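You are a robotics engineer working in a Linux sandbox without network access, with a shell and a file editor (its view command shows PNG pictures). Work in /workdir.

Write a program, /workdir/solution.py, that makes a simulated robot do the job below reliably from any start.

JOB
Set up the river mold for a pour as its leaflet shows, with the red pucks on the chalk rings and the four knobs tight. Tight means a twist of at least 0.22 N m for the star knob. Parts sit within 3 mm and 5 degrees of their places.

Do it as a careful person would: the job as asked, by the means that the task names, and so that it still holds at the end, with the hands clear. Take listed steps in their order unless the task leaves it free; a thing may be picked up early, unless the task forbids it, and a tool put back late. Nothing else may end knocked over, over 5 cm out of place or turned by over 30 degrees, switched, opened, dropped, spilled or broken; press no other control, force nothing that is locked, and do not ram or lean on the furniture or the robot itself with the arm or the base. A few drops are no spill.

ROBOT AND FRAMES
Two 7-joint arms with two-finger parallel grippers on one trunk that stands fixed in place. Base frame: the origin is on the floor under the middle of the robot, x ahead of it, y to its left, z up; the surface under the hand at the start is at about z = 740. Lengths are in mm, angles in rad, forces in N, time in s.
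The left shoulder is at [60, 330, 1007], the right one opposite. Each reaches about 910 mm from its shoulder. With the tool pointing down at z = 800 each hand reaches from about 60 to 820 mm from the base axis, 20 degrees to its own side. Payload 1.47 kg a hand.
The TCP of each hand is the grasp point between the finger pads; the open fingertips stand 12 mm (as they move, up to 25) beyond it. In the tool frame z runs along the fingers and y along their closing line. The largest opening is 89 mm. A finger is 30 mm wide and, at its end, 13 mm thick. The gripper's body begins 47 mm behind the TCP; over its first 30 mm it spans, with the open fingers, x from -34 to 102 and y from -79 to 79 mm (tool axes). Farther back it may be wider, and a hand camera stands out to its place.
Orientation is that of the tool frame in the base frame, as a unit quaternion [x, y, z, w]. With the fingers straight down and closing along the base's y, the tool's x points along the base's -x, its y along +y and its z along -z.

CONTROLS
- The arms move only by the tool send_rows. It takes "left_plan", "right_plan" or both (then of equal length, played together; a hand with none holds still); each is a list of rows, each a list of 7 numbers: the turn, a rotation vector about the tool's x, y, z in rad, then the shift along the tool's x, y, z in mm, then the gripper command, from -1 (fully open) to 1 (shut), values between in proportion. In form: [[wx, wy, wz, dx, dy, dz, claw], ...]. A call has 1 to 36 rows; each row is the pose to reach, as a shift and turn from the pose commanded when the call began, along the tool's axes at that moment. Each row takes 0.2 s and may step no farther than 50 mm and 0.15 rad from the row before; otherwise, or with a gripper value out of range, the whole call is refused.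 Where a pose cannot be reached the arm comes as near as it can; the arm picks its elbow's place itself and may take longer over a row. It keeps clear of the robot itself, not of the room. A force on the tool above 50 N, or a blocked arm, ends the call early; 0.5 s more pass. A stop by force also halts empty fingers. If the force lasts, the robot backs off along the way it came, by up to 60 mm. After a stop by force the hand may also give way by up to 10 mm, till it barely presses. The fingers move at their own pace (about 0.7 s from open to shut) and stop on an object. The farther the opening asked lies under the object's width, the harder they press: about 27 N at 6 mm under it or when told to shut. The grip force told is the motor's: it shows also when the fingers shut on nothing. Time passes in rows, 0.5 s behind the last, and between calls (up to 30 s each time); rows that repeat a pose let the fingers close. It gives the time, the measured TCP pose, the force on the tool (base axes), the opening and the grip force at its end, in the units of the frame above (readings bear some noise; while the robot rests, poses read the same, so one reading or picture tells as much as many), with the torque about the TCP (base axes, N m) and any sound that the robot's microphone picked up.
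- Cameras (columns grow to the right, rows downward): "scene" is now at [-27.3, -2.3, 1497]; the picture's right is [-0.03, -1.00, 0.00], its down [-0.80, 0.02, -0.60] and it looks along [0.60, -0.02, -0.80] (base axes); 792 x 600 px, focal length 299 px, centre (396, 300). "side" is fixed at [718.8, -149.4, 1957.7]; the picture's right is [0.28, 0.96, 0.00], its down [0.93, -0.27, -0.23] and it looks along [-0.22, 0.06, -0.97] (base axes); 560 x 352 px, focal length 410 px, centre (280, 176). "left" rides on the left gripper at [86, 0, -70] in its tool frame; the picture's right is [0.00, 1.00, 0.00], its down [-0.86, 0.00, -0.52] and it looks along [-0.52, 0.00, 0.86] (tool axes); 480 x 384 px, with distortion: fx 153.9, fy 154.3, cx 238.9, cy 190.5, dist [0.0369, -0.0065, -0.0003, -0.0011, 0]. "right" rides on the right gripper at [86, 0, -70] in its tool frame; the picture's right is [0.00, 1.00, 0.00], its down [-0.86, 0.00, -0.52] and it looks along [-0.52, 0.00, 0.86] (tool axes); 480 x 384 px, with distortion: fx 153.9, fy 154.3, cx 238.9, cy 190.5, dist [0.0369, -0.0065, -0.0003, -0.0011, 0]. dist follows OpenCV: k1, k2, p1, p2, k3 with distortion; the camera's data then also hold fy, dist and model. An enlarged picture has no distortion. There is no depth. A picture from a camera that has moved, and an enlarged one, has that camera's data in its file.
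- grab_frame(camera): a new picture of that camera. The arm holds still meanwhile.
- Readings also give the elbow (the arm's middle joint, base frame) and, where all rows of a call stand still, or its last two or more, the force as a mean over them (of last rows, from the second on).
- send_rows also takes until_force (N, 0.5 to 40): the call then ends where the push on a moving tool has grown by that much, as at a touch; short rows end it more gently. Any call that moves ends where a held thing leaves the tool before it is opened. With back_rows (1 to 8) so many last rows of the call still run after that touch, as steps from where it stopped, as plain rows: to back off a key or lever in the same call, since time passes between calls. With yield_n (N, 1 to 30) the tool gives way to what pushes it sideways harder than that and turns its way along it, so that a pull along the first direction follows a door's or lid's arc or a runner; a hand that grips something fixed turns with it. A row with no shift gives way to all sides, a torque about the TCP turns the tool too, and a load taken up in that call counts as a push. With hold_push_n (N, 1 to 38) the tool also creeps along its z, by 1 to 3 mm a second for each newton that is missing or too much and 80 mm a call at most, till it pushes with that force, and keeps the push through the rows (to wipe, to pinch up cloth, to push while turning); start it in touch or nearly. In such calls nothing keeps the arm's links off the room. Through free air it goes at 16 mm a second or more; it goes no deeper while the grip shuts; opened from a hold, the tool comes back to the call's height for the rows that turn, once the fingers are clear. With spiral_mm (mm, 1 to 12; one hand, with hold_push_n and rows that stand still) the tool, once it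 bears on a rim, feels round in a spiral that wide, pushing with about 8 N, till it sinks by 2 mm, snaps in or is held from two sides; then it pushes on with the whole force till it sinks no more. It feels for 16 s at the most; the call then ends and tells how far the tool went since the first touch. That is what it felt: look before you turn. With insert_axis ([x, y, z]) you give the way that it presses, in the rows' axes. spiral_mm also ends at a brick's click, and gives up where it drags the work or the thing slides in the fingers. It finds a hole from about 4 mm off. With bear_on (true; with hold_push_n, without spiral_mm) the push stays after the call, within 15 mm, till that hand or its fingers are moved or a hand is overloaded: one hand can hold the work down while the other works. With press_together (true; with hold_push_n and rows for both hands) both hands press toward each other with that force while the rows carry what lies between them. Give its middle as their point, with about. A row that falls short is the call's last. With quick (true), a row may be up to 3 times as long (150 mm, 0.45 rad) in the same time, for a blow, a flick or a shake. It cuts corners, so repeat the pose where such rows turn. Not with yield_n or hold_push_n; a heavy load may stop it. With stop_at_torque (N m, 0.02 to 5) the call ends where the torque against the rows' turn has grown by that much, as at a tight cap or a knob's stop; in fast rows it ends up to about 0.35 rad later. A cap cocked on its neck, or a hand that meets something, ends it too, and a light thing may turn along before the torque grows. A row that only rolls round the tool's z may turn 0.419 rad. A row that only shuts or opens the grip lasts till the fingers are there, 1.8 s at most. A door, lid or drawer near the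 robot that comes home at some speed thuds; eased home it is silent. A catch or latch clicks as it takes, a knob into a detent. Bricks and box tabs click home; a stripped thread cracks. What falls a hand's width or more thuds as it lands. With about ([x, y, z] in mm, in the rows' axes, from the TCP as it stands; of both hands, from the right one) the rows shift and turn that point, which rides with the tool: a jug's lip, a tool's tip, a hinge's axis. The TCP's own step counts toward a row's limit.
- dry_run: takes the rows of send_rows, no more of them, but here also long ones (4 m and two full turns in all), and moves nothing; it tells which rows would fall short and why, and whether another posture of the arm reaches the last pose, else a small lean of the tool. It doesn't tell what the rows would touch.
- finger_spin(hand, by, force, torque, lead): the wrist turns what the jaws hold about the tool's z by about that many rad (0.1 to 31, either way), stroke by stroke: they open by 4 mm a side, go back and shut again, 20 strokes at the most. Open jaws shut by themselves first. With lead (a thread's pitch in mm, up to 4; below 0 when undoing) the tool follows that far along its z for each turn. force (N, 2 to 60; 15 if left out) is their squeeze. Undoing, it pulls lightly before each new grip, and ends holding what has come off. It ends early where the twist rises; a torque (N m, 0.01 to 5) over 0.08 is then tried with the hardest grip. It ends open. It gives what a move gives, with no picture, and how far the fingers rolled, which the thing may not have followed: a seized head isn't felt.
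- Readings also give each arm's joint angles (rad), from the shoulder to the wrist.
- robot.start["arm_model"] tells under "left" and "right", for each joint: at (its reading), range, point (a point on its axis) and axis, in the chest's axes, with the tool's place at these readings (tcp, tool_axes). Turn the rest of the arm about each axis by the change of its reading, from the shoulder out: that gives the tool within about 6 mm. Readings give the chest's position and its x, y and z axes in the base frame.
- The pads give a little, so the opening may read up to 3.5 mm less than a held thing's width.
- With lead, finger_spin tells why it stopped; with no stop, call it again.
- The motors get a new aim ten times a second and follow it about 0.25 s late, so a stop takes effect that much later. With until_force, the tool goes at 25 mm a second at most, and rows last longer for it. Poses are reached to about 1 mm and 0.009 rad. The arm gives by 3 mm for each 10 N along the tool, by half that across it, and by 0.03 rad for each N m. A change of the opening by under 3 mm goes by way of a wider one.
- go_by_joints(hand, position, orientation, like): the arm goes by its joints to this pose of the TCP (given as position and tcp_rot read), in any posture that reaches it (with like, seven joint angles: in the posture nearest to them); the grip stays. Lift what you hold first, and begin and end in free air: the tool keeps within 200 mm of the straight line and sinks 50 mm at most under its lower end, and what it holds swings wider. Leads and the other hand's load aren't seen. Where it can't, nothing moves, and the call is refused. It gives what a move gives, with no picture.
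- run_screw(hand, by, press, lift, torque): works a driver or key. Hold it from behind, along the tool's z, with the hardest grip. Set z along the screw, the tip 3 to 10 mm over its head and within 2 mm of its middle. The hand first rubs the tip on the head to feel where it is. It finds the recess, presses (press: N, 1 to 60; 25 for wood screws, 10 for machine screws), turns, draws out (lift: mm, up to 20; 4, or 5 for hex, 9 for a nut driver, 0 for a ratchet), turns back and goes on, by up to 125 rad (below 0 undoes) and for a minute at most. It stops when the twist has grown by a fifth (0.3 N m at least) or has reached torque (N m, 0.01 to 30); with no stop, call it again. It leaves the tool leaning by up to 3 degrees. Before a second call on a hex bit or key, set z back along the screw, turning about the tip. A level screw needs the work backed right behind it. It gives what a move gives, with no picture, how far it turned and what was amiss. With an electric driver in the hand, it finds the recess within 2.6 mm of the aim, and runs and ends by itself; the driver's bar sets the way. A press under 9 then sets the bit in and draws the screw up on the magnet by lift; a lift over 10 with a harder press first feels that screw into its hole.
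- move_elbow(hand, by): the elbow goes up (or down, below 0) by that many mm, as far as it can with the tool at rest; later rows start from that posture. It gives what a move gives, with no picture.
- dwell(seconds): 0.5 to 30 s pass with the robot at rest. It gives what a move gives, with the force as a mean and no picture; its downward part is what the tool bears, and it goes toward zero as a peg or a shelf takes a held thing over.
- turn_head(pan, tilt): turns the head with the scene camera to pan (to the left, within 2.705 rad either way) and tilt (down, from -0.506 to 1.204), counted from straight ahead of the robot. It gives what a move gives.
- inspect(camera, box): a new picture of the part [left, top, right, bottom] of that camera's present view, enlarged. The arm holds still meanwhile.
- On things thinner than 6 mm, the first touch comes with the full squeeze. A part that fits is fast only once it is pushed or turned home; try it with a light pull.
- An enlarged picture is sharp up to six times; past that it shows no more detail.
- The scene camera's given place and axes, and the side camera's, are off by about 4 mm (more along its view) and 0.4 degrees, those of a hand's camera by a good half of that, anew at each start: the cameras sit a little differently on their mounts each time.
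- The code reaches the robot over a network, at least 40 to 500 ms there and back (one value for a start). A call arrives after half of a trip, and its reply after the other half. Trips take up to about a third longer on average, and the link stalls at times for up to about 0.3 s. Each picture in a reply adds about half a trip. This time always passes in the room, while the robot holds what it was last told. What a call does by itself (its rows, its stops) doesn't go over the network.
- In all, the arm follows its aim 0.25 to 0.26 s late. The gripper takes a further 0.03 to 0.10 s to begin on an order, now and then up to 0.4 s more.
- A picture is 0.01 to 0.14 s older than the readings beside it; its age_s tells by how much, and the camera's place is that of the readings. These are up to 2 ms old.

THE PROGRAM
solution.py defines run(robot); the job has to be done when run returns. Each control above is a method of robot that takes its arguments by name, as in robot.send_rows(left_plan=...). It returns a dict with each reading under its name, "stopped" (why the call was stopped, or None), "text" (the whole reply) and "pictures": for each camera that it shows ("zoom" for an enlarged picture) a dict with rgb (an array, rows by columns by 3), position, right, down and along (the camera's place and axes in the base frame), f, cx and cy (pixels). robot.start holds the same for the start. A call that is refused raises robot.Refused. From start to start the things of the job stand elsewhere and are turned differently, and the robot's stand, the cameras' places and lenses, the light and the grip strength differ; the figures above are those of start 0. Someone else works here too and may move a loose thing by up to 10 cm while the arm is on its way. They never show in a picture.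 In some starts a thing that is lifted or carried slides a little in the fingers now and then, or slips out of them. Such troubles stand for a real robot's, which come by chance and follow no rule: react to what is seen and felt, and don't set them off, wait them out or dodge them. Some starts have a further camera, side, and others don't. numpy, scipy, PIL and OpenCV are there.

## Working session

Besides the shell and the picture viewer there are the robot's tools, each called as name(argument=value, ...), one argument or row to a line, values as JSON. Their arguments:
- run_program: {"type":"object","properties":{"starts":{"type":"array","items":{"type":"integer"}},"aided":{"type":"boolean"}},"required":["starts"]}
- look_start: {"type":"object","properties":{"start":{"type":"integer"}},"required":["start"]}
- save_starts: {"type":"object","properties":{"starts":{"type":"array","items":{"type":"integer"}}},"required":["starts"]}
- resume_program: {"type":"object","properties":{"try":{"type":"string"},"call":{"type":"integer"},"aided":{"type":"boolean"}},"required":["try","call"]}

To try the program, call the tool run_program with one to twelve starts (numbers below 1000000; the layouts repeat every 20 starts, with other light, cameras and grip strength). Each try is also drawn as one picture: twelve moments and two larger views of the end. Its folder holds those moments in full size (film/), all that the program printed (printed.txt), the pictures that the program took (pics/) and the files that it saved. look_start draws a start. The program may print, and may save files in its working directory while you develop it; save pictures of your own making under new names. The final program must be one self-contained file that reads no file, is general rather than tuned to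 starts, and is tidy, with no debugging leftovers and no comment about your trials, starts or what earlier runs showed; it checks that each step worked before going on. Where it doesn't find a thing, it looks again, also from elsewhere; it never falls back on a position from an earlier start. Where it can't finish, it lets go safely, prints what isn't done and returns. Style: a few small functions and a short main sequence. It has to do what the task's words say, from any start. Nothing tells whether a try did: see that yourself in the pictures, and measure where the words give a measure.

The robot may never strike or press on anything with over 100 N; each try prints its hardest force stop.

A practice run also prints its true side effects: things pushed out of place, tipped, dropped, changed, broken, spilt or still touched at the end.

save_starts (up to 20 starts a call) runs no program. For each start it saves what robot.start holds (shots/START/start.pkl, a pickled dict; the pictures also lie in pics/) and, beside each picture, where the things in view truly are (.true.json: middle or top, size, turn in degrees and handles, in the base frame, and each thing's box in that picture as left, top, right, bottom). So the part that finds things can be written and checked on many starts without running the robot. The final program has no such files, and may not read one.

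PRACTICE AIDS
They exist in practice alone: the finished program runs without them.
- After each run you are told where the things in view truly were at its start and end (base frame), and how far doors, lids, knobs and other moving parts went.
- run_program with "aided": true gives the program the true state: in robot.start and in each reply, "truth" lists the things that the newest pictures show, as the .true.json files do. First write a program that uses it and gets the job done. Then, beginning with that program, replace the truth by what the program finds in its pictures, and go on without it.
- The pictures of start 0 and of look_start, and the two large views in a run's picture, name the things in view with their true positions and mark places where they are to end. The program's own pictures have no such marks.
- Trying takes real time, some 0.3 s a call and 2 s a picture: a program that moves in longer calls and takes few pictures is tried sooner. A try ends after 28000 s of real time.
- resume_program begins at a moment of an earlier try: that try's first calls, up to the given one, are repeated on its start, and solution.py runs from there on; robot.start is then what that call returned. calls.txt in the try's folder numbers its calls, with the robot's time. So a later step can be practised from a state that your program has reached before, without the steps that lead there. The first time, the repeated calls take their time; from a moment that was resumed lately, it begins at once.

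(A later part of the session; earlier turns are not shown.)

```bash
cd /workdir; ls; wc -l src/*.py; cat build.sh; cat src/a_geom.py src/dbg.py
```

```text
__pycache__
build.sh
dev
pics
runs
shots
solution.py
src
start0
  235 src/a_geom.py
  290 src/b_vision.py
  180 src/c_arm.py
  293 src/d_bench.py
   44 src/dbg.py
  324 src/e_1plan.py
  215 src/e_2handle.py
   94 src/f_main.py
   18 src/x1.py
   34 src/x2.py
   41 src/x3.py
   21 src/x4.py
 1789 total
#!/bin/bash
# build.sh [stages] [state.pkl] [extra.py] -> solution.py with debug lines
cd /workdir/src
cat a_geom.py dbg.py b_vision.py c_arm.py d_bench.py e_*.py f_*.py > ../solution.py
echo "STAGES = ${1:-9}" >> ../solution.py
if [ -n "$2" ] && [ "$2" != "-" ]; then python3 -c "
import sys,zlib,base64,glob
print('RESUME =',repr(base64.b64encode(zlib.compress(open(glob.glob('/workdir/runs/'+sys.argv[1])[0],'rb').read())).decode()))" "$2" >> ../solution.py; else echo "RESUME = None" >> ../solution.py; fi
[ -n "$3" ] && cat "$3" >> ../solution.py
python3 -m py_compile ../solution.py && wc -l ../solution.py
"""Sets up the river mold: walls, slabs, pucks, clamp bars, knobs and level, in the leaflet's order.

Lengths are in mm and angles in rad. A pose is a 4 x 4 matrix. A part's frame lies in the middle of
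its top face with x along the part; the mold's frame lies in the middle of the base plate's top face,
with y along the plate and the level's pocket toward -x.
"""
import collections
import contextlib
import functools
import itertools
import math
import random

import cv2
import numpy as np
from scipy.interpolate import PchipInterpolator
from scipy.optimize import least_squares
from scipy.spatial import cKDTree
from scipy.spatial.transform import Rotation

PI = math.pi
TABLE = 740.0
ROOMY = 25.0
UP = np.array([0.0, 0.0, 1.0])


# ---------------------------------------------------------------- poses

def pose(position=(0, 0, 0), turn=(0, 0, 0)):
    matrix = np.eye(4)
    matrix[:3, :3] = Rotation.from_rotvec(turn).as_matrix()
    matrix[:3, 3] = position
    return matrix


def flat(x=0.0, y=0.0, z=0.0, yaw=0.0):
    return pose((x, y, z), (0, 0, yaw))


def nudged(frame, step):
    """The frame shifted by step[:3] and turned by step[3:], in its own axes."""
    return frame @ pose(step[:3], step[3:])


def offset(frame, other):
    """The step that leads from one frame to the other."""
    between = inverse(frame) @ other
    return np.r_[between[:3, 3], Rotation.from_matrix(between[:3, :3]).as_rotvec()]


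def inverse(frame):
    return np.linalg.inv(frame)


def carry_points(frame, points):
    return np.asarray(points) @ frame[:3, :3].T + frame[:3, 3]


def raised(frame, by):
    return flat(z=by) @ frame


def yaw_of(frame):
    return math.atan2(frame[1, 0], frame[0, 0])


def tilt_of(frame):
    return math.acos(np.clip(frame[2, 2], -1, 1))


def wrap(angle, period=2 * PI):
    return (angle + period / 2) % period - period / 2


def norm(vectors):
    return np.linalg.norm(vectors, axis=-1)


def apart(frame, other):
    return norm(frame[:2, 3] - other[:2, 3])


def box(frame, low, high):
    """A solid: the pose of its middle and its half sizes."""
    low, high = np.array(low, float), np.array(high, float)
    return frame @ pose((low + high) / 2), np.abs(high - low) / 2


# ---------------------------------------------------------------- the kit

def rectangle(half_x, half_y):
    return np.array([(-half_x, -half_y), (half_x, -half_y), (half_x, half_y), (-half_x, half_y)], float)


def circle(radius, x=0.0, y=0.0, count=24):
    angles = np.arange(count) * 2 * PI / count
    return np.c_[x + radius * np.cos(angles), y + radius * np.sin(angles)]


def along_outline(outline, spacing):
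    """Points along a closed outline and its direction at each."""
    points, directions = [], []
    for start, end in zip(outline, np.roll(outline, -1, axis=0)):
        length = norm(end - start)
        count = max(1, round(length / spacing), 3 * (length > 10))
        points += [start + (end - start) * (i + 0.5) / count for i in range(count)]
        directions += [(end - start) / length] * count
    return np.array(points), np.array(directions)


def prism_edges(outline, depth, rounding):
    """Points on a prism's edges, each as: place, direction, the normals of its two faces, and whether it
    is rounded, so that it shows only against what lies behind it."""
    edges, size = [], np.abs(outline).max()
    for point, way in zip(*along_outline(outline, np.interp(size, (20, 160), (2, 6)))):
        outward = np.array([way[1], -way[0], 0])
        for z, face in ((0, UP), (-depth, -UP)):
            edges.append((*(*point, z) - 0.3 * rounding * (outward + face), *way, 0, *face, *outward, rounding > 0))
    ways = np.roll(outline, -1, axis=0) - outline
    for corner, before, after in zip(outline, np.roll(ways, 1, axis=0), ways):
        is_round, turn = size < 30, np.linalg.det([before, after]) / norm(before) / norm(after)
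        if turn > 0.2 and (is_round or min(norm(before), norm(after)) > 10):
            faces = [np.array([way[1], -way[0], 0]) / norm(way) for way in (before, after)]
            edges += [(*corner, -z, *UP, *faces[0], *faces[1], is_round) for z in np.arange(3, depth - 2, 4)]
    return edges


def drawn_edges(outline, z=0.0, face=UP):
    spacing = np.interp(np.ptp(outline, axis=0).max(), (40, 320), (2, 6))
    return [(*point, z, *way, 0, *face, *face, False) for point, way in zip(*along_outline(outline, spacing))]


def prism_skin(outline, depth):
    """Evenly spread points on a prism's faces, each with its normal."""
    pitch = np.interp(np.abs(outline).max(), (20, 160), (2, 5))
    grid = itertools.product(*[np.arange(low + pitch / 2, high, pitch) for low, high in zip(outline.min(0), outline.max(0))])
    skin = [(x, y, z, *face) for x, y in grid if cv2.pointPolygonTest(np.float32(outline), (x, y), False) > 0
            for z, face in ((0, UP), (-depth, -UP))]
    return skin + [(*point, -z, way[1], -way[0], 0) for point, way in zip(*along_outline(outline, pitch))
                   for z in np.arange(pitch / 2, depth, pitch)]


class Shape:
    """A prism, with its colours (the top's first) and the points of its edges that a camera may see."""

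    def __init__(self, name, outline, height, colours, stands_out, period, marks=(), spots=(), side=None, rounding=0.0):
        self.name, self.outline, self.height, self.period = name, np.array(outline, float), height, period
        self.colours, self.stands_out = np.reshape(colours, (-1, 3)), np.array(stands_out, np.float32)
        self.half, self.side = np.abs(self.outline).max(axis=0), side or height
        self.is_long = self.half[0] > 30
        self.levers = np.maximum((height / 2, self.half[0], self.half[0]), self.half[1])
        self.middle = pose((0, 0, -height / 2))
        self.spots = np.array(spots, float).reshape(-1, 2)
        rim, ways = along_outline(self.outline, 1.0)
        self.rim, self.outward = cKDTree(rim), ways[:, ::-1] * (1, -1)
        self.edges = np.array(sum(marks, prism_edges(self.outline, self.side, rounding)), float)
        self.skin = np.array(prism_skin(self.outline, self.side))
        self.points, self.ways = self.edges[:, :3], self.edges[:, 3:6]

    def shown_from(self, eye, chosen=slice(None)):
        """Which edge points show to a camera at that place in the shape's frame."""
        edges = self.edges[chosen]
        rays = eye[..., None, :] - edges[:, :3]
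        a, b = [np.einsum("...ij,ij->...i", rays, face) / norm(rays) for face in (edges[:, 6:9], edges[:, 9:12])]
        return (np.maximum(a, b) > 0.03) & ~((edges[:, 12] > 0) & (np.minimum(a, b) > 0.1))

    def corners(self, frame, margin=0.0):
        x, y = self.half + margin
        return carry_points(frame, list(itertools.product((-x, x), (-y, y), (margin, -self.height - margin))))

    def flipped(self, frame):
        """The pose with top and bottom exchanged."""
        return frame @ pose((0, 0, -self.side), (0, PI, 0))

    def solid(self, frame):
        return box(frame, (*-self.half, -self.height), (*self.half, 0))

    def clearance(self, frame, points):
        """How far the points keep from the shape."""
        local = carry_points(inverse(frame @ self.middle), points)
        local = local[(np.abs(local) < np.r_[self.half, self.height / 2] + ROOMY).all(axis=1)]
        beside, nearest = self.rim.query(local[:, :2])
        beside *= np.sign(((local[:, :2] - self.rim.data[nearest]) * self.outward[nearest]).sum(axis=1))
        return np.maximum(beside, np.abs(local[:, 2]) - self.height / 2).min(initial=ROOMY)


def long_wall_outline():
    notched = [(155, 6), (142.6, 6), (142.6, 2), (129.4, 2), (129.4, 6)]
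    return [(-155, -6), (155, -6)] + notched + [(-x, y) for x, y in reversed(notched)]


def slab_outline():
    widths = {-129: 44.2, -100: 42.2, -75: 38.3, -44: 33.4, -20: 36.8, 0: 43.4, 22: 46.7,
              52: 46.0, 80: 46.6, 100: 43.2, 129: 35.0}
    x = np.linspace(129, -129, 44)
    live_edge = np.c_[x, PchipInterpolator(list(widths), list(widths.values()))(x) - 23.4]
    return [(-129, -23.4), (129, -23.4), *live_edge]


def knob_outline():
    angles = np.arange(40) * 2 * PI / 40
    return (14.9 + 2.5 * np.sin(5 * angles))[:, None] * np.c_[np.cos(angles), np.sin(angles)]


def groove_outline():
    quarter = [(72.6, 155.6), (59.4, 155.6), (59.4, 142.6)]
    half = quarter + [(-x, y) for x, y in reversed(quarter)]
    return np.array(half + [(-x, -y) for x, y in half])


TABLE_GREEN = np.array([0.41, 0.53, 0.45])
BRIGHT, REDDISH = (0.33, 0.33, 0.33), (1.5, -1.5, 0)
PLATE = Shape("base plate", rectangle(112, 168), 19, (1, 1, 1), BRIGHT, 2 * PI, side=18,
              marks=map(drawn_edges, [groove_outline(), rectangle(59.4, 129.4), circle(13.6, -93)]))
LONG_WALL = Shape("long wall", long_wall_outline(), 44, (1.1, 1.1, 1.1), BRIGHT, 2 * PI,
                  spots=[(x, 4) for x in (-139, -136, -133, 133, 136, 139)])
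SHORT_WALL = Shape("short wall", rectangle(63.5, 6), 44, (1.1, 1.1, 1.1), BRIGHT, PI)
SLAB = Shape("slab", slab_outline(), 22, (0.51, 0.38, 0.3), REDDISH, 2 * PI,
             marks=[drawn_edges(circle(r, x, -8.3)) for x in (-75, 75) for r in (13.9, 15.3)],
             spots=[circle(14.6, x, -8.3) for x in (-75, 75)])
PUCK = Shape("puck", circle(13.1), 22, [(0.86, 0.28, 0.26), (0.5, 0.11, 0.1)], REDDISH, 0, rounding=1.5)
BAR = Shape("clamp bar", rectangle(106, 13), 16, (0.91, 0.77, 0.6), (1, 0, -0.3), PI,
            marks=[drawn_edges(circle(5, x, count=12), *face) for x in (-90, 90) for face in ((0, UP), (-16, -UP))],
            spots=[circle(2, x) for x in (-90, 90)])
KNOB = Shape("knob", knob_outline(), 20, [(0.19, 0.2, 0.19), (0.6, 0.42, 0.15)], (0, -1.5, 0), 2 * PI / 5, side=10,
             marks=[drawn_edges(circle(5, count=16)), *[drawn_edges(circle(r), -20, -UP) for r in (4, 8.5)]])
LEVEL = Shape("level", circle(13.1), 15, [(0.94, 0.98, 0.33), (0.85, 0.72, 0.15)], (0.6, 0.6, -1.2), 0, rounding=1.5,
              marks=[drawn_edges(circle(r)) for r in (4.9, 5.5)], spots=circle(2))
STUD = Shape("stud", circle(4, count=12), 72.5, (0.8, 0.8, 0.8), BRIGHT, 0)
NUT = Shape("nut", circle(7.5, count=12), 44, (0.8, 0.8, 0.8), BRIGHT, 0)
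LEAFLET_FOOT = Shape("leaflet", rectangle(210, 12), 1, (1, 1, 1), BRIGHT, PI)
WALLS = (LONG_WALL, SHORT_WALL)
TWO_FACED = (*WALLS, PUCK, BAR)
KIT = {LONG_WALL: 2, SHORT_WALL: 2, SLAB: 2, PUCK: 4, BAR: 2, KNOB: 4, LEVEL: 1}

import pickle, time  #DBG
np.set_printoptions(precision=2, suppress=True, linewidth=220)  #DBG
class DBG:  #DBG
    n = 0; t = 0; log = []; truth = []; k = 0; t0 = time.time()  #DBG
    def say(*a):  #DBG
        with open('log.txt', 'a') as f: print(f'[{DBG.t:.0f}s #{DBG.n}]', *a, file=f)  #DBG
    def pic(name, reply): DBG.truth = reply.get('truth', [])  #DBG
    def reply(arm, r):  #DBG
        DBG.t = r['t']; DBG.n = getattr(arm.robot, '_n', 0)  #DBG
        known = ('t', 'left_', 'right_', 'chest', 'head pan', 'left joints allow', 'right joints allow')  #DBG
        extra = [l for l in r['text'].split('\n') if not l.startswith(('t:', 'stops so far') + known[1:])]  #DBG
        if extra: DBG.say('   >', arm.side, ' | '.join(extra).replace("; the commanded pose now lies on the row's line, as far along as the tool got", '').replace('the force on the tool changed by as much as was asked', 'touch'), r[arm.side + '_wrist_force'], r[arm.side + '_ft_torque'])  #DBG
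    def fit(tag, shape, frame, share, pictures, solids):  #DBG
        ims = []  #DBG
        for p in pictures:  #DBG
            im = np.clip(p.image * 215, 0, 255).astype(np.uint8)[..., ::-1].copy()  #DBG
            keep = shape.shown_from(carry_points(inverse(frame), p.frame[:3, 3])) & p.sees(carry_points(frame, shape.points), solids)  #DBG
            for u in p.project(carry_points(frame, shape.points[keep])): cv2.circle(im, (int(u[0] * 16 - 8), int(u[1] * 16 - 8)), 14, (255, 0, 255), -1, cv2.LINE_AA, 4)  #DBG
            ims.append(cv2.resize(im, (im.shape[1] * 384 // im.shape[0], 384), interpolation=cv2.INTER_AREA))  #DBG
        DBG.k += 1; im = np.hstack(ims); cv2.putText(im, f'{DBG.k} {tag} {shape.name} {share:.2f} t={DBG.t:.0f}', (5, 18), 0, 0.55, (0, 255, 255), 2)  #DBG
        cv2.imwrite(f'd{DBG.k:03d}_{tag}.jpg', im, [1, 88])  #DBG
    hunts = 0; last_hunt = -99  #DBG
    def hunt(bench, shape, pictures, site):  #DBG
        if DBG.n - DBG.last_hunt > 22 and DBG.hunts < 8:  #DBG
            DBG.hunts += 1  #DBG
            pickle.dump(dict(shape=shape.name, site=site, leaflet=bench.leaflet, things=[(t.shape.name, t.frame) for t in bench.things()], truth=DBG.truth,  #DBG
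                             pics=[p.__dict__ | {'image': p.image.astype(np.float16)} for p in pictures]), open(f'drop_{DBG.n:04d}.pkl', 'wb'))  #DBG
        DBG.last_hunt = DBG.n  #DBG
    def save(bench, name):  #DBG
        class P(pickle.Pickler):  #DBG
            def persistent_id(self, o): return 'robot' if o is bench.robot else o.name if isinstance(o, Shape) else '@' + o.__name__ if isinstance(o, type) and o.__module__ == DBG.__module__ else None  #DBG
        n = getattr(bench.robot, '_n', 0) - 1; DBG.say('SAVED', name, n)  #DBG
        for c in [bench.head] + [a.camera for a in bench.arms]: c.lens = {k: v for k, v in c.lens.items() if k != 'rgb'} | {'rgb': np.zeros(c.lens['rgb'].shape[:2] + (0,))}  #DBG
        with open(f'state_{n}.pkl', 'wb') as f: P(f).dump(bench)  #DBG
    def load(robot, data):  #DBG
        import io, base64, zlib  #DBG
        shapes = {s.name: s for s in globals().values() if isinstance(s, Shape)}  #DBG
        class U(pickle.Unpickler):  #DBG
            def persistent_load(self, i): return robot if i == 'robot' else globals()[i[1:]] if i[0] == '@' else shapes[i]  #DBG
        b = U(io.BytesIO(zlib.decompress(base64.b64decode(data)))).load()  #DBG
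        for p in b.parts: p.is_seated = getattr(p, 'is_seated', None) or bool(getattr(p, 'seat', None))  #DBG
        return b  #DBG
def six(d): return np.r_[d[:3], np.array(d[3:]) * 1000].round(1)  #DBG
```

```bash
cd /workdir; cat src/b_vision.py src/c_arm.py
```

```text
# ---------------------------------------------------------------- seeing

class Picture:
    """An enlarged (undistorted) picture; frame is its camera's pose, with x right, y down and z along."""

    def __init__(self, data, mount=np.eye(4), white=(210, 210, 210)):
        self.given, self.arm_solids = np.eye(4), []
        self.given[:3, :3] = Rotation.from_matrix(np.c_[data["right"], data["down"], data["along"]]).as_matrix()
        self.given[:3, 3] = data["position"]
        self.frame = self.given @ mount
        self.f, self.centre = data["f"], np.array([data["cx"], data["cy"]], float)
        self.size = np.array(data["rgb"].shape[1::-1])
        self.image = cv2.GaussianBlur(data["rgb"].astype(np.float32), (0, 0), 0.8) / np.float32(white)

    def project(self, points):
        local = carry_points(inverse(self.frame), points)
        return self.centre + self.f * local[..., :2] / np.maximum(local[..., 2:], 1e-3)

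    def holds(self, pixels, margin=3):
        return ((pixels > margin) & (pixels < self.size - margin)).all(axis=-1)

    def colours(self, pixels):
        pixels = np.clip(pixels - 0.5, -9, 9999).astype(np.float32)
        return cv2.remap(self.image, pixels[..., 0], pixels[..., 1], cv2.INTER_LINEAR, borderMode=cv2.BORDER_REPLICATE)

    def sees(self, points, solids):
        """Which points lie in the picture with none of the solids before them."""
        seen = self.holds(self.project(points))
        for frame, half in (*solids, *self.arm_solids):
            into = inverse(frame)
            start = carry_points(into, points)
            ray = carry_points(into, self.frame[:3, 3]) - start + 1e-9
            first, second = (-half - start) / ray, (half - start) / ray
            enters = np.maximum(np.minimum(first, second).max(axis=1), 1.5 / norm(ray))
            leaves = np.maximum(first, second).min(axis=1)
            seen &= (enters > leaves) | (leaves > 1)
        return seen


def edge_profiles(shape, frame, pictures, solids, reach):
    """For each visible edge point: how a step of the frame moves it across its edge (in pixels), the
    contrast found across that edge, and the size of a pixel there."""
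    slopes, profiles, pixel_sizes = [np.zeros((0, 6))], [np.zeros((0, 2 * reach + 1))], [np.zeros(0)]
    for picture in pictures:
        eye = carry_points(inverse(frame), picture.frame[:3, 3])
        keep = shape.shown_from(eye) & picture.sees(carry_points(frame, shape.points), solids)
        if not keep.any():
            continue
        points = shape.points[keep]
        pixels = picture.project(carry_points(frame, points))
        along = picture.project(carry_points(frame, points + 0.1 * shape.ways[keep])) - pixels
        along /= norm(along)[:, None] + 1e-9
        across = along[:, ::-1] * (1, -1)
        moved = [picture.project(carry_points(nudged(frame, step), points)) for step in np.eye(6) * 1e-4]
        slopes.append(((np.array(moved) - pixels) * across).sum(axis=2).T / 1e-4)
        line = pixels[:, None] + across[:, None] * np.arange(-reach - 1, reach + 2)[:, None]
        colours = sum(picture.colours(line + k * along[:, None]) for k in (-1.5, 0, 1.5)) / 3
        profiles.append(norm(colours[:, 2:] - colours[:, :-2]) / np.sqrt(norm(colours[:, 1:-1]) + 0.1))
        pixel_sizes.append(norm(points - eye) / picture.f)
    return np.vstack(slopes), np.vstack(profiles), np.concatenate(pixel_sizes)


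def edge_peaks(profiles):
    """The strength (0 to 1) of the edges in contrast profiles, and where exactly they lie."""
    left, middle, right = profiles[:, :-2], profiles[:, 1:-1], profiles[:, 2:]
    is_peak = (middle >= left) & (middle > right) & (middle > 0.015)
    shift = 0.5 * (left - right) / np.minimum(left - 2 * middle + right, -1e-9)
    return is_peak * middle / (middle + 0.08), np.arange(middle.shape[1]) - middle.shape[1] // 2 + shift * is_peak


def best_step(slopes, strength, spread):
    """The step within the spread that puts the most edge points on edges, searched coarse to fine."""
    best, width = np.zeros(6), 2.0 * spread
    gain = np.sqrt((slopes ** 2).mean(axis=0))
    rows, middle = np.arange(len(slopes)), strength.shape[1] // 2
    for _ in range(3):
        axes = np.argsort(-width * gain)[:3]
        counts = np.zeros(6, int)
        counts[axes] = np.minimum(np.ceil(width * gain)[axes], 7)
        pitch = width / np.maximum(counts, 1)
        steps = best + np.array(list(itertools.product(*[range(-n, n + 1) for n in counts]))) * pitch
        soft = strength.copy()
        tolerance = max(1, round(0.7 * (pitch * gain).max()))
        for _ in range(tolerance):
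            beside = np.maximum(np.roll(soft, 1, axis=1), np.roll(soft, -1, axis=1))
            soft = np.maximum(soft, beside * 0.6 ** (1 / tolerance))
        columns = np.clip(np.rint(steps @ slopes.T).astype(int) + middle, 0, 2 * middle)
        score = soft[rows, columns].mean(axis=1) - 0.004 * ((steps / spread) ** 2).sum(axis=1)
        best, width = steps[score.argmax()], np.where(counts > 0, 1.5 * pitch, width)
        if (width * gain).max() < 2:
            break
    return best


def fit(shape, guess, spread, pictures, solids=()):
    """The pose near the guess at which the shape's edges match the pictures, and the share that does.
    The spread tells, for each of the frame's shifts and turns, how far off the guess may be."""
    spread, frame = np.array(spread, float), guess
    slopes = edge_profiles(shape, frame, pictures, solids, 1)[0]
    if len(slopes) < 10:
        return guess, 0.0
    reach = int(min(2.5 * np.percentile(norm(slopes * spread), 90) + 4, 150))
    slopes, profiles, _ = edge_profiles(shape, frame, pictures, solids, reach)
    frame = nudged(frame, best_step(slopes, edge_peaks(profiles)[0], spread))
    for window in (2.5, 1.5, 1.0, 0.8):
        slopes, profiles, pixel_sizes = edge_profiles(shape, frame, pictures, solids, 8)
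        if len(slopes) < 10:
            return guess, 0.0
        strength, places = edge_peaks(profiles)
        scale = window * np.maximum(1, 0.3 / pixel_sizes)[:, None]
        weights = strength / (1 + (places / scale) ** 2) ** 2
        rows, chosen = np.arange(len(slopes)), weights.argmax(axis=1)
        weights, misses = weights[rows, chosen], places[rows, chosen]
        trusted = slopes.T * weights * np.minimum(1, pixel_sizes / 0.5) ** 2
        pull = trusted @ misses + offset(frame, guess) / spread ** 2
        frame = nudged(frame, np.linalg.solve(trusted @ slopes + np.diag(spread ** -2), pull))
    telling = slopes[:, :2] ** 2 * pixel_sizes[:, None] ** 2 + 0.01
    return frame, (np.minimum(weights / 0.3, 1) @ telling / telling.sum(axis=0)).prod() ** 0.5


def colour_match(colour, colours, shading=0.35):
    """From 0 to 1: how like the colour the colours are."""
    ratio = np.log((colours + 0.08) / (colour + 0.08))
    shade = ratio.mean(axis=-1)
    return np.exp(-(shade / shading) ** 2 - (norm(ratio - shade[..., None]) / 0.3) ** 2)


def top_colours(shape, frame, pictures, solids=()):
    rim, ways = along_outline(shape.outline, 8)
    points = carry_points(frame, np.c_[rim + 4.5 * ways[:, ::-1] * (-1, 1), np.zeros(len(rim))])
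    return np.vstack([p.colours(p.project(points)[None])[0][p.sees(points, solids)] for p in pictures])


def plan_view(pictures, area, z, pitch):
    """The pictures laid out on the plane at height z, with x down the rows and y along the columns."""
    x, y = np.meshgrid(np.arange(*area[0], pitch), np.arange(*area[1], pitch), indexing="ij")
    points = np.stack([x, y, np.full_like(x, z)], axis=-1)
    view, best = np.zeros(points.shape, np.float32), np.full(x.shape, -np.inf)
    for picture in pictures:
        pixels = picture.project(points)
        depth = np.minimum(pixels, picture.size - pixels).min(axis=-1)
        view[depth > best] = picture.colours(pixels)[depth > best]
        best = np.maximum(best, depth)
    return view


def candidates(shape, pictures, area, z):
    """Level poses with the top at height z at which the shape's outline and colour show best."""
    pitch = 2.0 if shape.half.max() > 30 else 1.0
    size = int(norm(shape.half) / pitch) + 2
    area = np.array(area, float) + np.array([-size, size]) * pitch
    view = plan_view(pictures, area, z, pitch)
    relief = cv2.GaussianBlur(view @ shape.stands_out, (0, 0), 0.7)
    slope = np.stack(np.gradient(relief), axis=-1)
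    slope = cv2.GaussianBlur(slope / (norm(slope)[..., None] + 0.04), (0, 0), 0.7)
    features = np.dstack([slope, colour_match(shape.colours[0], view)]).astype(np.float32)
    rim, ways = along_outline(shape.outline, pitch)
    inward = ways[:, ::-1] * (-1, 1)
    period = PI if shape is LONG_WALL else shape.period
    scores, yaws = 0.0, 0.0
    for yaw in np.arange(0, period or 1e-3, 2.5 * pitch / norm(shape.half)):
        turn = flat(yaw=yaw)[:2, :2]
        template = np.zeros((2 * size + 1, 2 * size + 1, 3), np.float32)
        for depth, values in ((0, np.c_[inward @ turn.T, np.zeros(len(rim))]), (4.5, (0, 0, 0.4))):
            cells = np.rint((rim + depth * inward) @ turn.T / pitch).astype(int) + size
            np.add.at(template, tuple(cells.T), np.divide(values, len(rim)))
        score = cv2.matchTemplate(features, template, cv2.TM_CCORR)
        scores, yaws = np.maximum(scores, score), np.where(score > scores, yaw, yaws)
    tops = np.argwhere((scores == cv2.dilate(scores, np.ones((11, 11)))) & (scores > 0.4))
    tops = sorted(map(tuple, tops), key=lambda cell: -scores[cell])
    return [flat(*(area[:, 0] + (np.array(cell) + size) * pitch), z, yaws[cell]) for cell in tops]


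def spot_contrast(shape, frame, pictures, solids):
    """How much the shape's notches, holes or rings stand out from its top."""
    points = carry_points(frame, np.c_[shape.spots, np.zeros(len(shape.spots))])
    spots = np.vstack([p.colours(p.project(points)[None])[0][p.sees(points, solids)] for p in pictures])
    top = top_colours(shape, frame, pictures, solids)
    return norm(spots - np.median(top, axis=0)).mean() if len(spots) and len(top) else 0.0


def likeness(shape, frame, share, pictures, solids):
    """From 0 to 1: how sure it is that the shape lies there, by its edges and its colour."""
    colours = top_colours(shape, frame, pictures, solids)
    return share * np.minimum(colour_match(shape.colours[0], colours) / 0.4, 1).mean() if len(colours) else 0.0


def settle(shape, guess, pictures, solids, play=2.5):
    """The pose of a part that has slid by about the play from the guess, and the share of its edges that fit."""
    upward = np.abs(guess[2, :3])
    turn = 0.8 * play / norm(shape.half) if shape.period or upward[2] < 0.9 else 0
    spread = np.r_[np.maximum(play * np.sqrt(np.abs(1 - upward ** 2)), 0.4), np.maximum(turn * upward, 0.003)]
    frame, share = fit(shape, guess, spread, pictures, solids)
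    settled = flat(yaw=yaw_of(frame @ inverse(guess))) @ guess
    settled[:2, 3] = frame[:2, 3]
    return settled, share


# ---------------------------------------------------------------- finding a part in any pose

def clue_maps(shape, picture, things, pixel_size):
    """What a picture shows that no known thing explains: its edges, as vectors with twice their angle, and
    where the shape's colours stand out."""
    image = cv2.medianBlur(picture.image, 5)
    slope = cv2.Sobel(image, -1, 1, 0) + 1j * cv2.Sobel(image, -1, 0, 1)
    slope = np.sqrt((slope ** 2).sum(axis=2) / 16 / (norm(image) + 0.1))
    ridge = cv2.Canny((2000 * slope.real).astype(np.int16), (2000 * slope.imag).astype(np.int16), 30, 50, L2gradient=True)
    tint = np.minimum(np.max([colour_match(shade * colour, image, 0.4) for colour in shape.colours
                              for shade in (1, 0.5)], axis=0) / 0.5, 1)
    tint *= 1 - np.minimum(colour_match(TABLE_GREEN, image) / 0.8, 1) ** 2
    tint = (tint - cv2.GaussianBlur(tint, (0, 0), 30 / pixel_size)).clip(-0.3, 0.5) * 2 - 0.5 * (1 - tint)
    for thing in things:
        edges = thing.shape.edges[thing.shape.shown_from(carry_points(inverse(thing.frame), picture.frame[:3, 3]))]
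        ends = [picture.project(carry_points(thing.frame, edges[:, :3] + s * edges[:, 3:6])) for s in (-3, 3)]
        ends = np.stack(ends, axis=1).clip(-9999, 9999).astype(np.int32)
        cv2.polylines(ridge, ends, False, 0, 4)
        if colour_match(thing.shape.colours[0], shape.colours[0]) > 0.3:
            cv2.fillConvexPoly(tint, cv2.convexHull(ends.reshape(-1, 2)), 0)
    edges = (ridge > 0) * slope ** 2 / (np.abs(slope) + 1e-6) / (np.abs(slope) + 0.05)
    return np.dstack([edges.real, edges.imag, tint]).astype(np.float32)


def pose_scores(shape, middles, turns, picture, clues, samples):
    """How well the shape matches a picture's clues, for many poses of its middle at once."""
    axes = (turns.as_matrix().transpose(0, 2, 1) @ picture.frame[:3, :3]).astype(np.float32)
    origins = carry_points(inverse(picture.frame), middles).astype(np.float32)[:, None]
    eyes = -(axes * origins).sum(axis=2)

    def clues_at(points):
        local = np.float32(points - shape.middle[:3, 3]) @ axes + origins
        rays = local[..., :2] / np.maximum(local[..., 2:], 1)
        return rays, cv2.remap(clues, np.float32(picture.f * rays + picture.centre - 0.5), None, cv2.INTER_LINEAR)

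    chosen, skin = samples
    rays, found = clues_at(shape.points[chosen])
    ways = np.float32(shape.ways[chosen]) @ axes
    x, y = np.moveaxis(ways[..., :2] - rays * ways[..., 2:], -1, 0)
    agreement = (found[..., 0] * (y * y - x * x) - found[..., 1] * 2 * x * y) / (x * x + y * y + 1e-6)
    shown = shape.shown_from(eyes + shape.middle[:3, 3], chosen)
    facing = np.maximum(eyes / norm(eyes)[:, None] @ skin[:, 3:].T, 0)
    return (agreement.clip(-0.1, 0.8) * shown).sum(axis=1) / (shown.sum(axis=1) + 1) \
        + 2 * (clues_at(skin[:, :3])[1][..., 2] * facing).mean(axis=1)


def random_rests(shape, site, radius, count, chance):
    """Middles and turns in which the shape may have come to rest near the site."""
    rolls = np.where(chance.random(count) < 0.7, chance.integers(4, size=count), 4 * chance.random(count)) * PI / 2
    pitches = chance.normal(size=count) * chance.choice([0.02, 15 / shape.half[0] if shape.is_long else 0.1], count)
    turns = Rotation.from_euler("xyz", np.c_[rolls, pitches, chance.uniform(0, 2 * PI, count)])
    lowest = np.abs(turns.as_matrix()[:, 2]) @ np.r_[shape.half, shape.height / 2]
    heights = TABLE + lowest + chance.choice([0, 0, 0, 19, 19, 40, 57, 75], count) * chance.uniform(0.6, 1.2, count)
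    return np.c_[site + chance.uniform(-radius, radius, (count, 2)), heights], turns


def hunt(shape, pictures, things, room, site, radius):
    """Scores and poses, near the site, in which the shape matches the pictures however it lies. Many random
    poses are scored on blurred clues; the best of each neighbourhood are varied while the blur shrinks."""
    chance = np.random.default_rng(0)
    pixel_sizes = [norm(picture.frame[:3, 3] - (*site, TABLE)) / picture.f for picture in pictures]
    clues = [clue_maps(shape, picture, things, size) for picture, size in zip(pictures, pixel_sizes)]
    middles, turns = random_rests(shape, site, radius, 150000, chance)
    for blur in (6, 5, 4, 3, 3, 2, 2, 1.5, 1, 1):
        samples = chance.permutation(len(shape.points))[:64 if blur > 3 else 128], chance.permutation(shape.skin)[:64 if blur > 3 else 128]
        scores = np.where(room(middles) > 0, 0.0, -1.0)
        for picture, clue, sigma in zip(pictures, clues, np.maximum(blur / np.array(pixel_sizes), 0.8)):
            blurred = cv2.GaussianBlur(clue, (0, 0), sigma) * np.float32([2.5 * sigma, 2.5 * sigma, 1])
            for batch in np.array_split(np.arange(len(middles)), len(middles) // 5000):
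                scores[batch] += pose_scores(shape, middles[batch], turns[batch], picture, blurred, samples) / len(pictures)
        order = np.argsort(-scores)[:5000]
        axes = turns[order].as_matrix()
        cells = np.rint(np.c_[middles[order] / max(15, shape.half[0] / 3), axes[:, :, 2], axes[:, :, 1] * shape.is_long])
        best = order[np.sort(np.unique(cells, axis=0, return_index=True)[1])][:int(50 * blur)]
        found = [(scores[i], pose(middles[i], turns[i].as_rotvec()) @ inverse(shape.middle)) for i in best[:8]]
        parents = np.repeat(best, 12000 // len(best))
        steps = chance.normal(size=(len(parents), 6)) * blur * chance.random((len(parents), 1))
        steps[::12000 // len(best)] = 0
        middles = middles[parents] + turns[parents].apply(steps[:, :3] * (1 + 3 * shape.is_long, 1, 1))
        turns = turns[parents] * Rotation.from_rotvec(1.5 * steps[:, 3:] / shape.levers)
    return found


def at_rest(shape, frame):
    """The pose, top up if both faces are alike, made level if it nearly is, and put on the table if it is near."""
    middle = (shape.flipped(frame) if shape in TWO_FACED and frame[2, 2] < 0 else frame) @ shape.middle
    upward = max(np.vstack([np.eye(3), -np.eye(3)]), key=lambda axis: axis @ middle[2, :3])
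    turn = np.cross(upward, middle[2, :3])
    frame = middle @ pose(turn=turn * (norm(turn * shape.levers) < 3)) @ inverse(shape.middle)
    gap = carry_points(frame, shape.points)[:, 2].min() - TABLE
    return raised(frame, -gap * (gap < 4))

# ---------------------------------------------------------------- the robot

class Trouble(Exception):
    """A step did not work."""


HAND_CAMERA = pose((85.6, 0, -70), (0, -0.5440, 0)) @ flat(yaw=PI / 2)
UPPER_ARM, FOREARM, WRIST_SIDE, WRIST_DROP = 297.7, 351.2, 76.0, 247.0
OPEN = 89.0


def tip_beyond(opening):
    """How far the fingertips stand beyond the TCP."""
    return np.interp(opening, (0, 18, 36, 53, 71, 89), (24.8, 25.2, 24.5, 23.2, 19.8, 12.5))


def hand_boxes(opening):
    """The gripper as pairs of corners in the tool frame; the camera comes last."""
    inner, tip = opening / 2, tip_beyond(opening)
    finger = [(15, 0, 13, 40, 0), (16, -2, 17, 52, 38), (16, 0, 32, 72, 50)]
    boxes = [((-x, side * (inner + y0), tip - z0), (x, side * (inner + y1), tip - z1))
             for x, y0, y1, z0, z1 in finger for side in (-1, 1)]
    return boxes + [((-7, -87, -95), (7, 87, -46)), ((-30, -50, -150), (30, 50, -49)),
                    ((-42, -42, -290), (42, 42, -100)), ((-68, -30, -160), (-30, 30, -78)),
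                    ((50, -20, -130), (104, 20, -54))]


@functools.lru_cache(maxsize=64)
def hand_points(opening):
    """Points on the gripper's underside and on its edges."""
    points = []
    for index, (low, high) in enumerate(hand_boxes(opening)):
        pitch = 4 if index < 2 else 8
        x, y = np.meshgrid(*[np.linspace(a, b, int(abs(b - a) / pitch) + 2) for a, b in zip(low[:2], high[:2])])
        points.append(np.c_[x.ravel(), y.ravel(), np.full(x.size, high[2])])
        points += [[(a, b, z) for a in (low[0], high[0]) for b in np.linspace(low[1], high[1], 3)]
                   for z in np.arange(low[2], high[2], 20)]
    return np.vstack(points)


def pointing_down(position, yaw):
    """The tool pose with the fingers straight down and the hand camera toward the yaw."""
    return flat(*position, yaw) @ pose(turn=(PI, 0, 0))


def backed(tool, by):
    """The tool drawn back by that much: unless it is level, as steeply upward as the fingers let it."""
    way = UP - tool[2, 1] * tool[:3, 1] if tool[2, 2] < -0.3 else -tool[:3, 2]
    return pose(by * way / norm(way)) @ tool


class Camera:
    def __init__(self, robot, name):
        self.robot, self.name = robot, name
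        self.lens = robot.start["pictures"][name]
        self.mount, self.white = np.eye(4), np.full(3, 210.0)

    def shoot(self, frame, points):
        """An enlarged picture that holds the points, with the camera at about that frame."""
        size = np.array(self.lens["rgb"].shape[1::-1])
        local = carry_points(inverse(frame), points)
        rays = np.clip(local[:, :2] / np.maximum(local[:, 2:], 1), -1.7, 1.7)
        rays *= 1 + self.lens.get("dist", [0])[0] * np.minimum(norm(rays), 1.2)[:, None] ** 2
        pixels = np.clip(rays * self.lens["f"] + (self.lens["cx"], self.lens["cy"]), 0, size)
        low, high = pixels.min(axis=0), pixels.max(axis=0)
        half = np.maximum((high - low) / 2, size / 12)
        middle = np.clip((low + high) / 2, half, size - half)
        reply = self.robot.inspect(camera=self.name, box=[int(v) for v in (*(middle - half), *(middle + half))])
        DBG.pic(self.name, reply)  #DBG
        return Picture(reply["pictures"]["zoom"], self.mount, self.white)


class Arm:
    def __init__(self, robot, side):
        self.robot, self.side = robot, side
        self.sign = 1 if side == "left" else -1
        self.shoulder = np.array([60.0, 330.0 * self.sign, 1007.0])
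        self.camera = Camera(robot, side)
        self.opening, self.parked, self.task = OPEN, False, None
        self.read(robot.start)

    def read(self, reply):
        DBG.reply(self, reply)  #DBG
        self.pose = pose(reply[self.side + "_position"], Rotation.from_quat(reply[self.side + "_tcp_rot"]).as_rotvec())
        self.width = reply[self.side + "_width"]
        self.force = np.array(reply.get(self.side + "_mean force", reply[self.side + "_wrist_force"]))
        self.elbow = np.array(reply[self.side + "_elbow"])
        self.stopped, self.text = reply["stopped"], reply["text"]

    @property
    def is_holding(self):
        return self.opening == 0 and self.width > 5

    def rows(self, steps, **options):
        claw = float(np.clip(1 - 2 * self.opening / OPEN, -1, 1))
        plan = [[*map(float, step[3:]), *map(float, step[:3]), claw] for step in steps]
        self.read(self.robot.send_rows(**{self.side + "_plan": plan}, **options))

    def move(self, target, pace=25.0, **options):
        """Goes straight to the target; tells whether it got there without a stop."""
        step = offset(self.pose, target)
        count = min(int(max(norm(step[:3]) / pace, norm(step[3:]) / 0.1)) + 1, 36)
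        self.rows([step * (i + 1) / count for i in range(count)], **options)
        return not self.stopped

    def open_to(self, opening):
        self.opening = opening
        self.rows([np.zeros(6)])

    def posture(self, target, slack=10.0):
        """The joint angles, with the elbow on top, that reach the target; None if it is out of reach."""
        axis = target[:3, 2]
        toward = target[:3, 3] - WRIST_DROP * axis - self.shoulder
        azimuth = math.atan2(toward[1], toward[0])
        radial = np.array([math.cos(azimuth), math.sin(azimuth), 0])
        ahead = radial - (radial @ axis) * axis
        wrist = toward - WRIST_SIDE * ahead / norm(ahead)
        span = norm(wrist)
        roll = math.atan2(target[:3, 1] @ ahead, target[:3, 0] @ ahead)
        if not 200 < span < UPPER_ARM + FOREARM - slack or abs(roll) > PI - 0.2:
            return None
        lift = math.acos((UPPER_ARM ** 2 + span ** 2 - FOREARM ** 2) / (2 * UPPER_ARM * span))
        bend = math.acos((span ** 2 - UPPER_ARM ** 2 - FOREARM ** 2) / (2 * UPPER_ARM * FOREARM))
        shoulder, elbow = math.atan2(wrist @ radial, wrist[2]) - lift - 0.177, bend + 0.4
        return np.array([-self.sign * azimuth, shoulder, 0, elbow, 0,
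                         PI - shoulder - elbow - math.asin(axis @ radial), self.sign * roll])

    def drawn_in(self, target):
        """The target, moved toward the shoulder and turned as far as it takes to reach it."""
        inward = (self.shoulder - target[:3, 3]) * (1, 1, 0)
        for distance, turn in itertools.product(range(0, 400, 3), (0, 0.1, -0.1, 0.25)):
            nearer = pose(inward / norm(inward) * distance) @ target @ flat(yaw=turn)
            if self.posture(nearer, 8) is not None:
                return nearer
        import traceback; DBG.say('OUT OF REACH', self.side, repr(target.tolist()), repr(self.pose.tolist()), traceback.format_stack())  #DBG
        raise Trouble("a place is out of reach")

    def between(self, start, end, share):
        """A pose on the arc round the shoulder from start to end."""
        ends = []
        for frame in (start, end):
            x, y, z = frame[:3, 3] - self.shoulder
            local = flat(yaw=-math.atan2(y, x)) @ frame
            tilt = Rotation.align_vectors([local[:3, 2]], [-UP])[0].as_rotvec()
            ends.append(np.array([math.atan2(y, x), math.hypot(x, y), z, yaw_of(pose(turn=-tilt) @ local), *tilt]))
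        azimuth, radius, z, yaw, *tilt = ends[0] + share * (ends[1] - ends[0])
        return flat(*self.shoulder, azimuth) @ pose((radius, 0, z), tilt) @ pointing_down((0, 0, 0), yaw)

    def swing(self, target):
        """Goes to the target by the joints, in legs, from and to free air."""
        start, self.parked = self.pose, False
        legs = int(norm(target[:3, 3] - start[:3, 3]) / 450) + 1
        for leg in range(legs):
            goal = self.drawn_in(self.between(start, target, (leg + 1) / legs))
            try:
                self.read(self.robot.go_by_joints(hand=self.side, position=goal[:3, 3].tolist(),
                                                  orientation=Rotation.from_matrix(goal[:3, :3]).as_quat().tolist(),
                                                  like=self.posture(goal, 0).tolist()))
            except self.robot.Refused:
                DBG.say('REFUSED swing', self.pose[:3, 3], self.pose[:3, 2], goal[:3, 3], goal[:3, 2], self.posture(goal, 0))  #DBG
                if self.move(self.drawn_in(self.between(start, target, (leg + 0.5) / legs))):
                    self.move(goal)
            if self.stopped:
                return False
        return True

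    def look(self, points):
        picture = self.camera.shoot(self.pose @ HAND_CAMERA, points)
        self.pose = picture.given @ inverse(HAND_CAMERA)
        picture.arm_solids = self.solids()
        return picture

    def solids(self):
        """What the arm hides from a camera."""
        wrist = carry_points(self.pose, (0, 0, -WRIST_DROP))
        forearm = pose(self.elbow, Rotation.align_vectors([wrist - self.elbow], [UP])[0].as_rotvec())
        return [box(self.pose, *corners) for corners in hand_boxes(self.width)] + [
            box(forearm, (-55, -55, -50), (55, 55, norm(wrist - self.elbow) + 30))]
```

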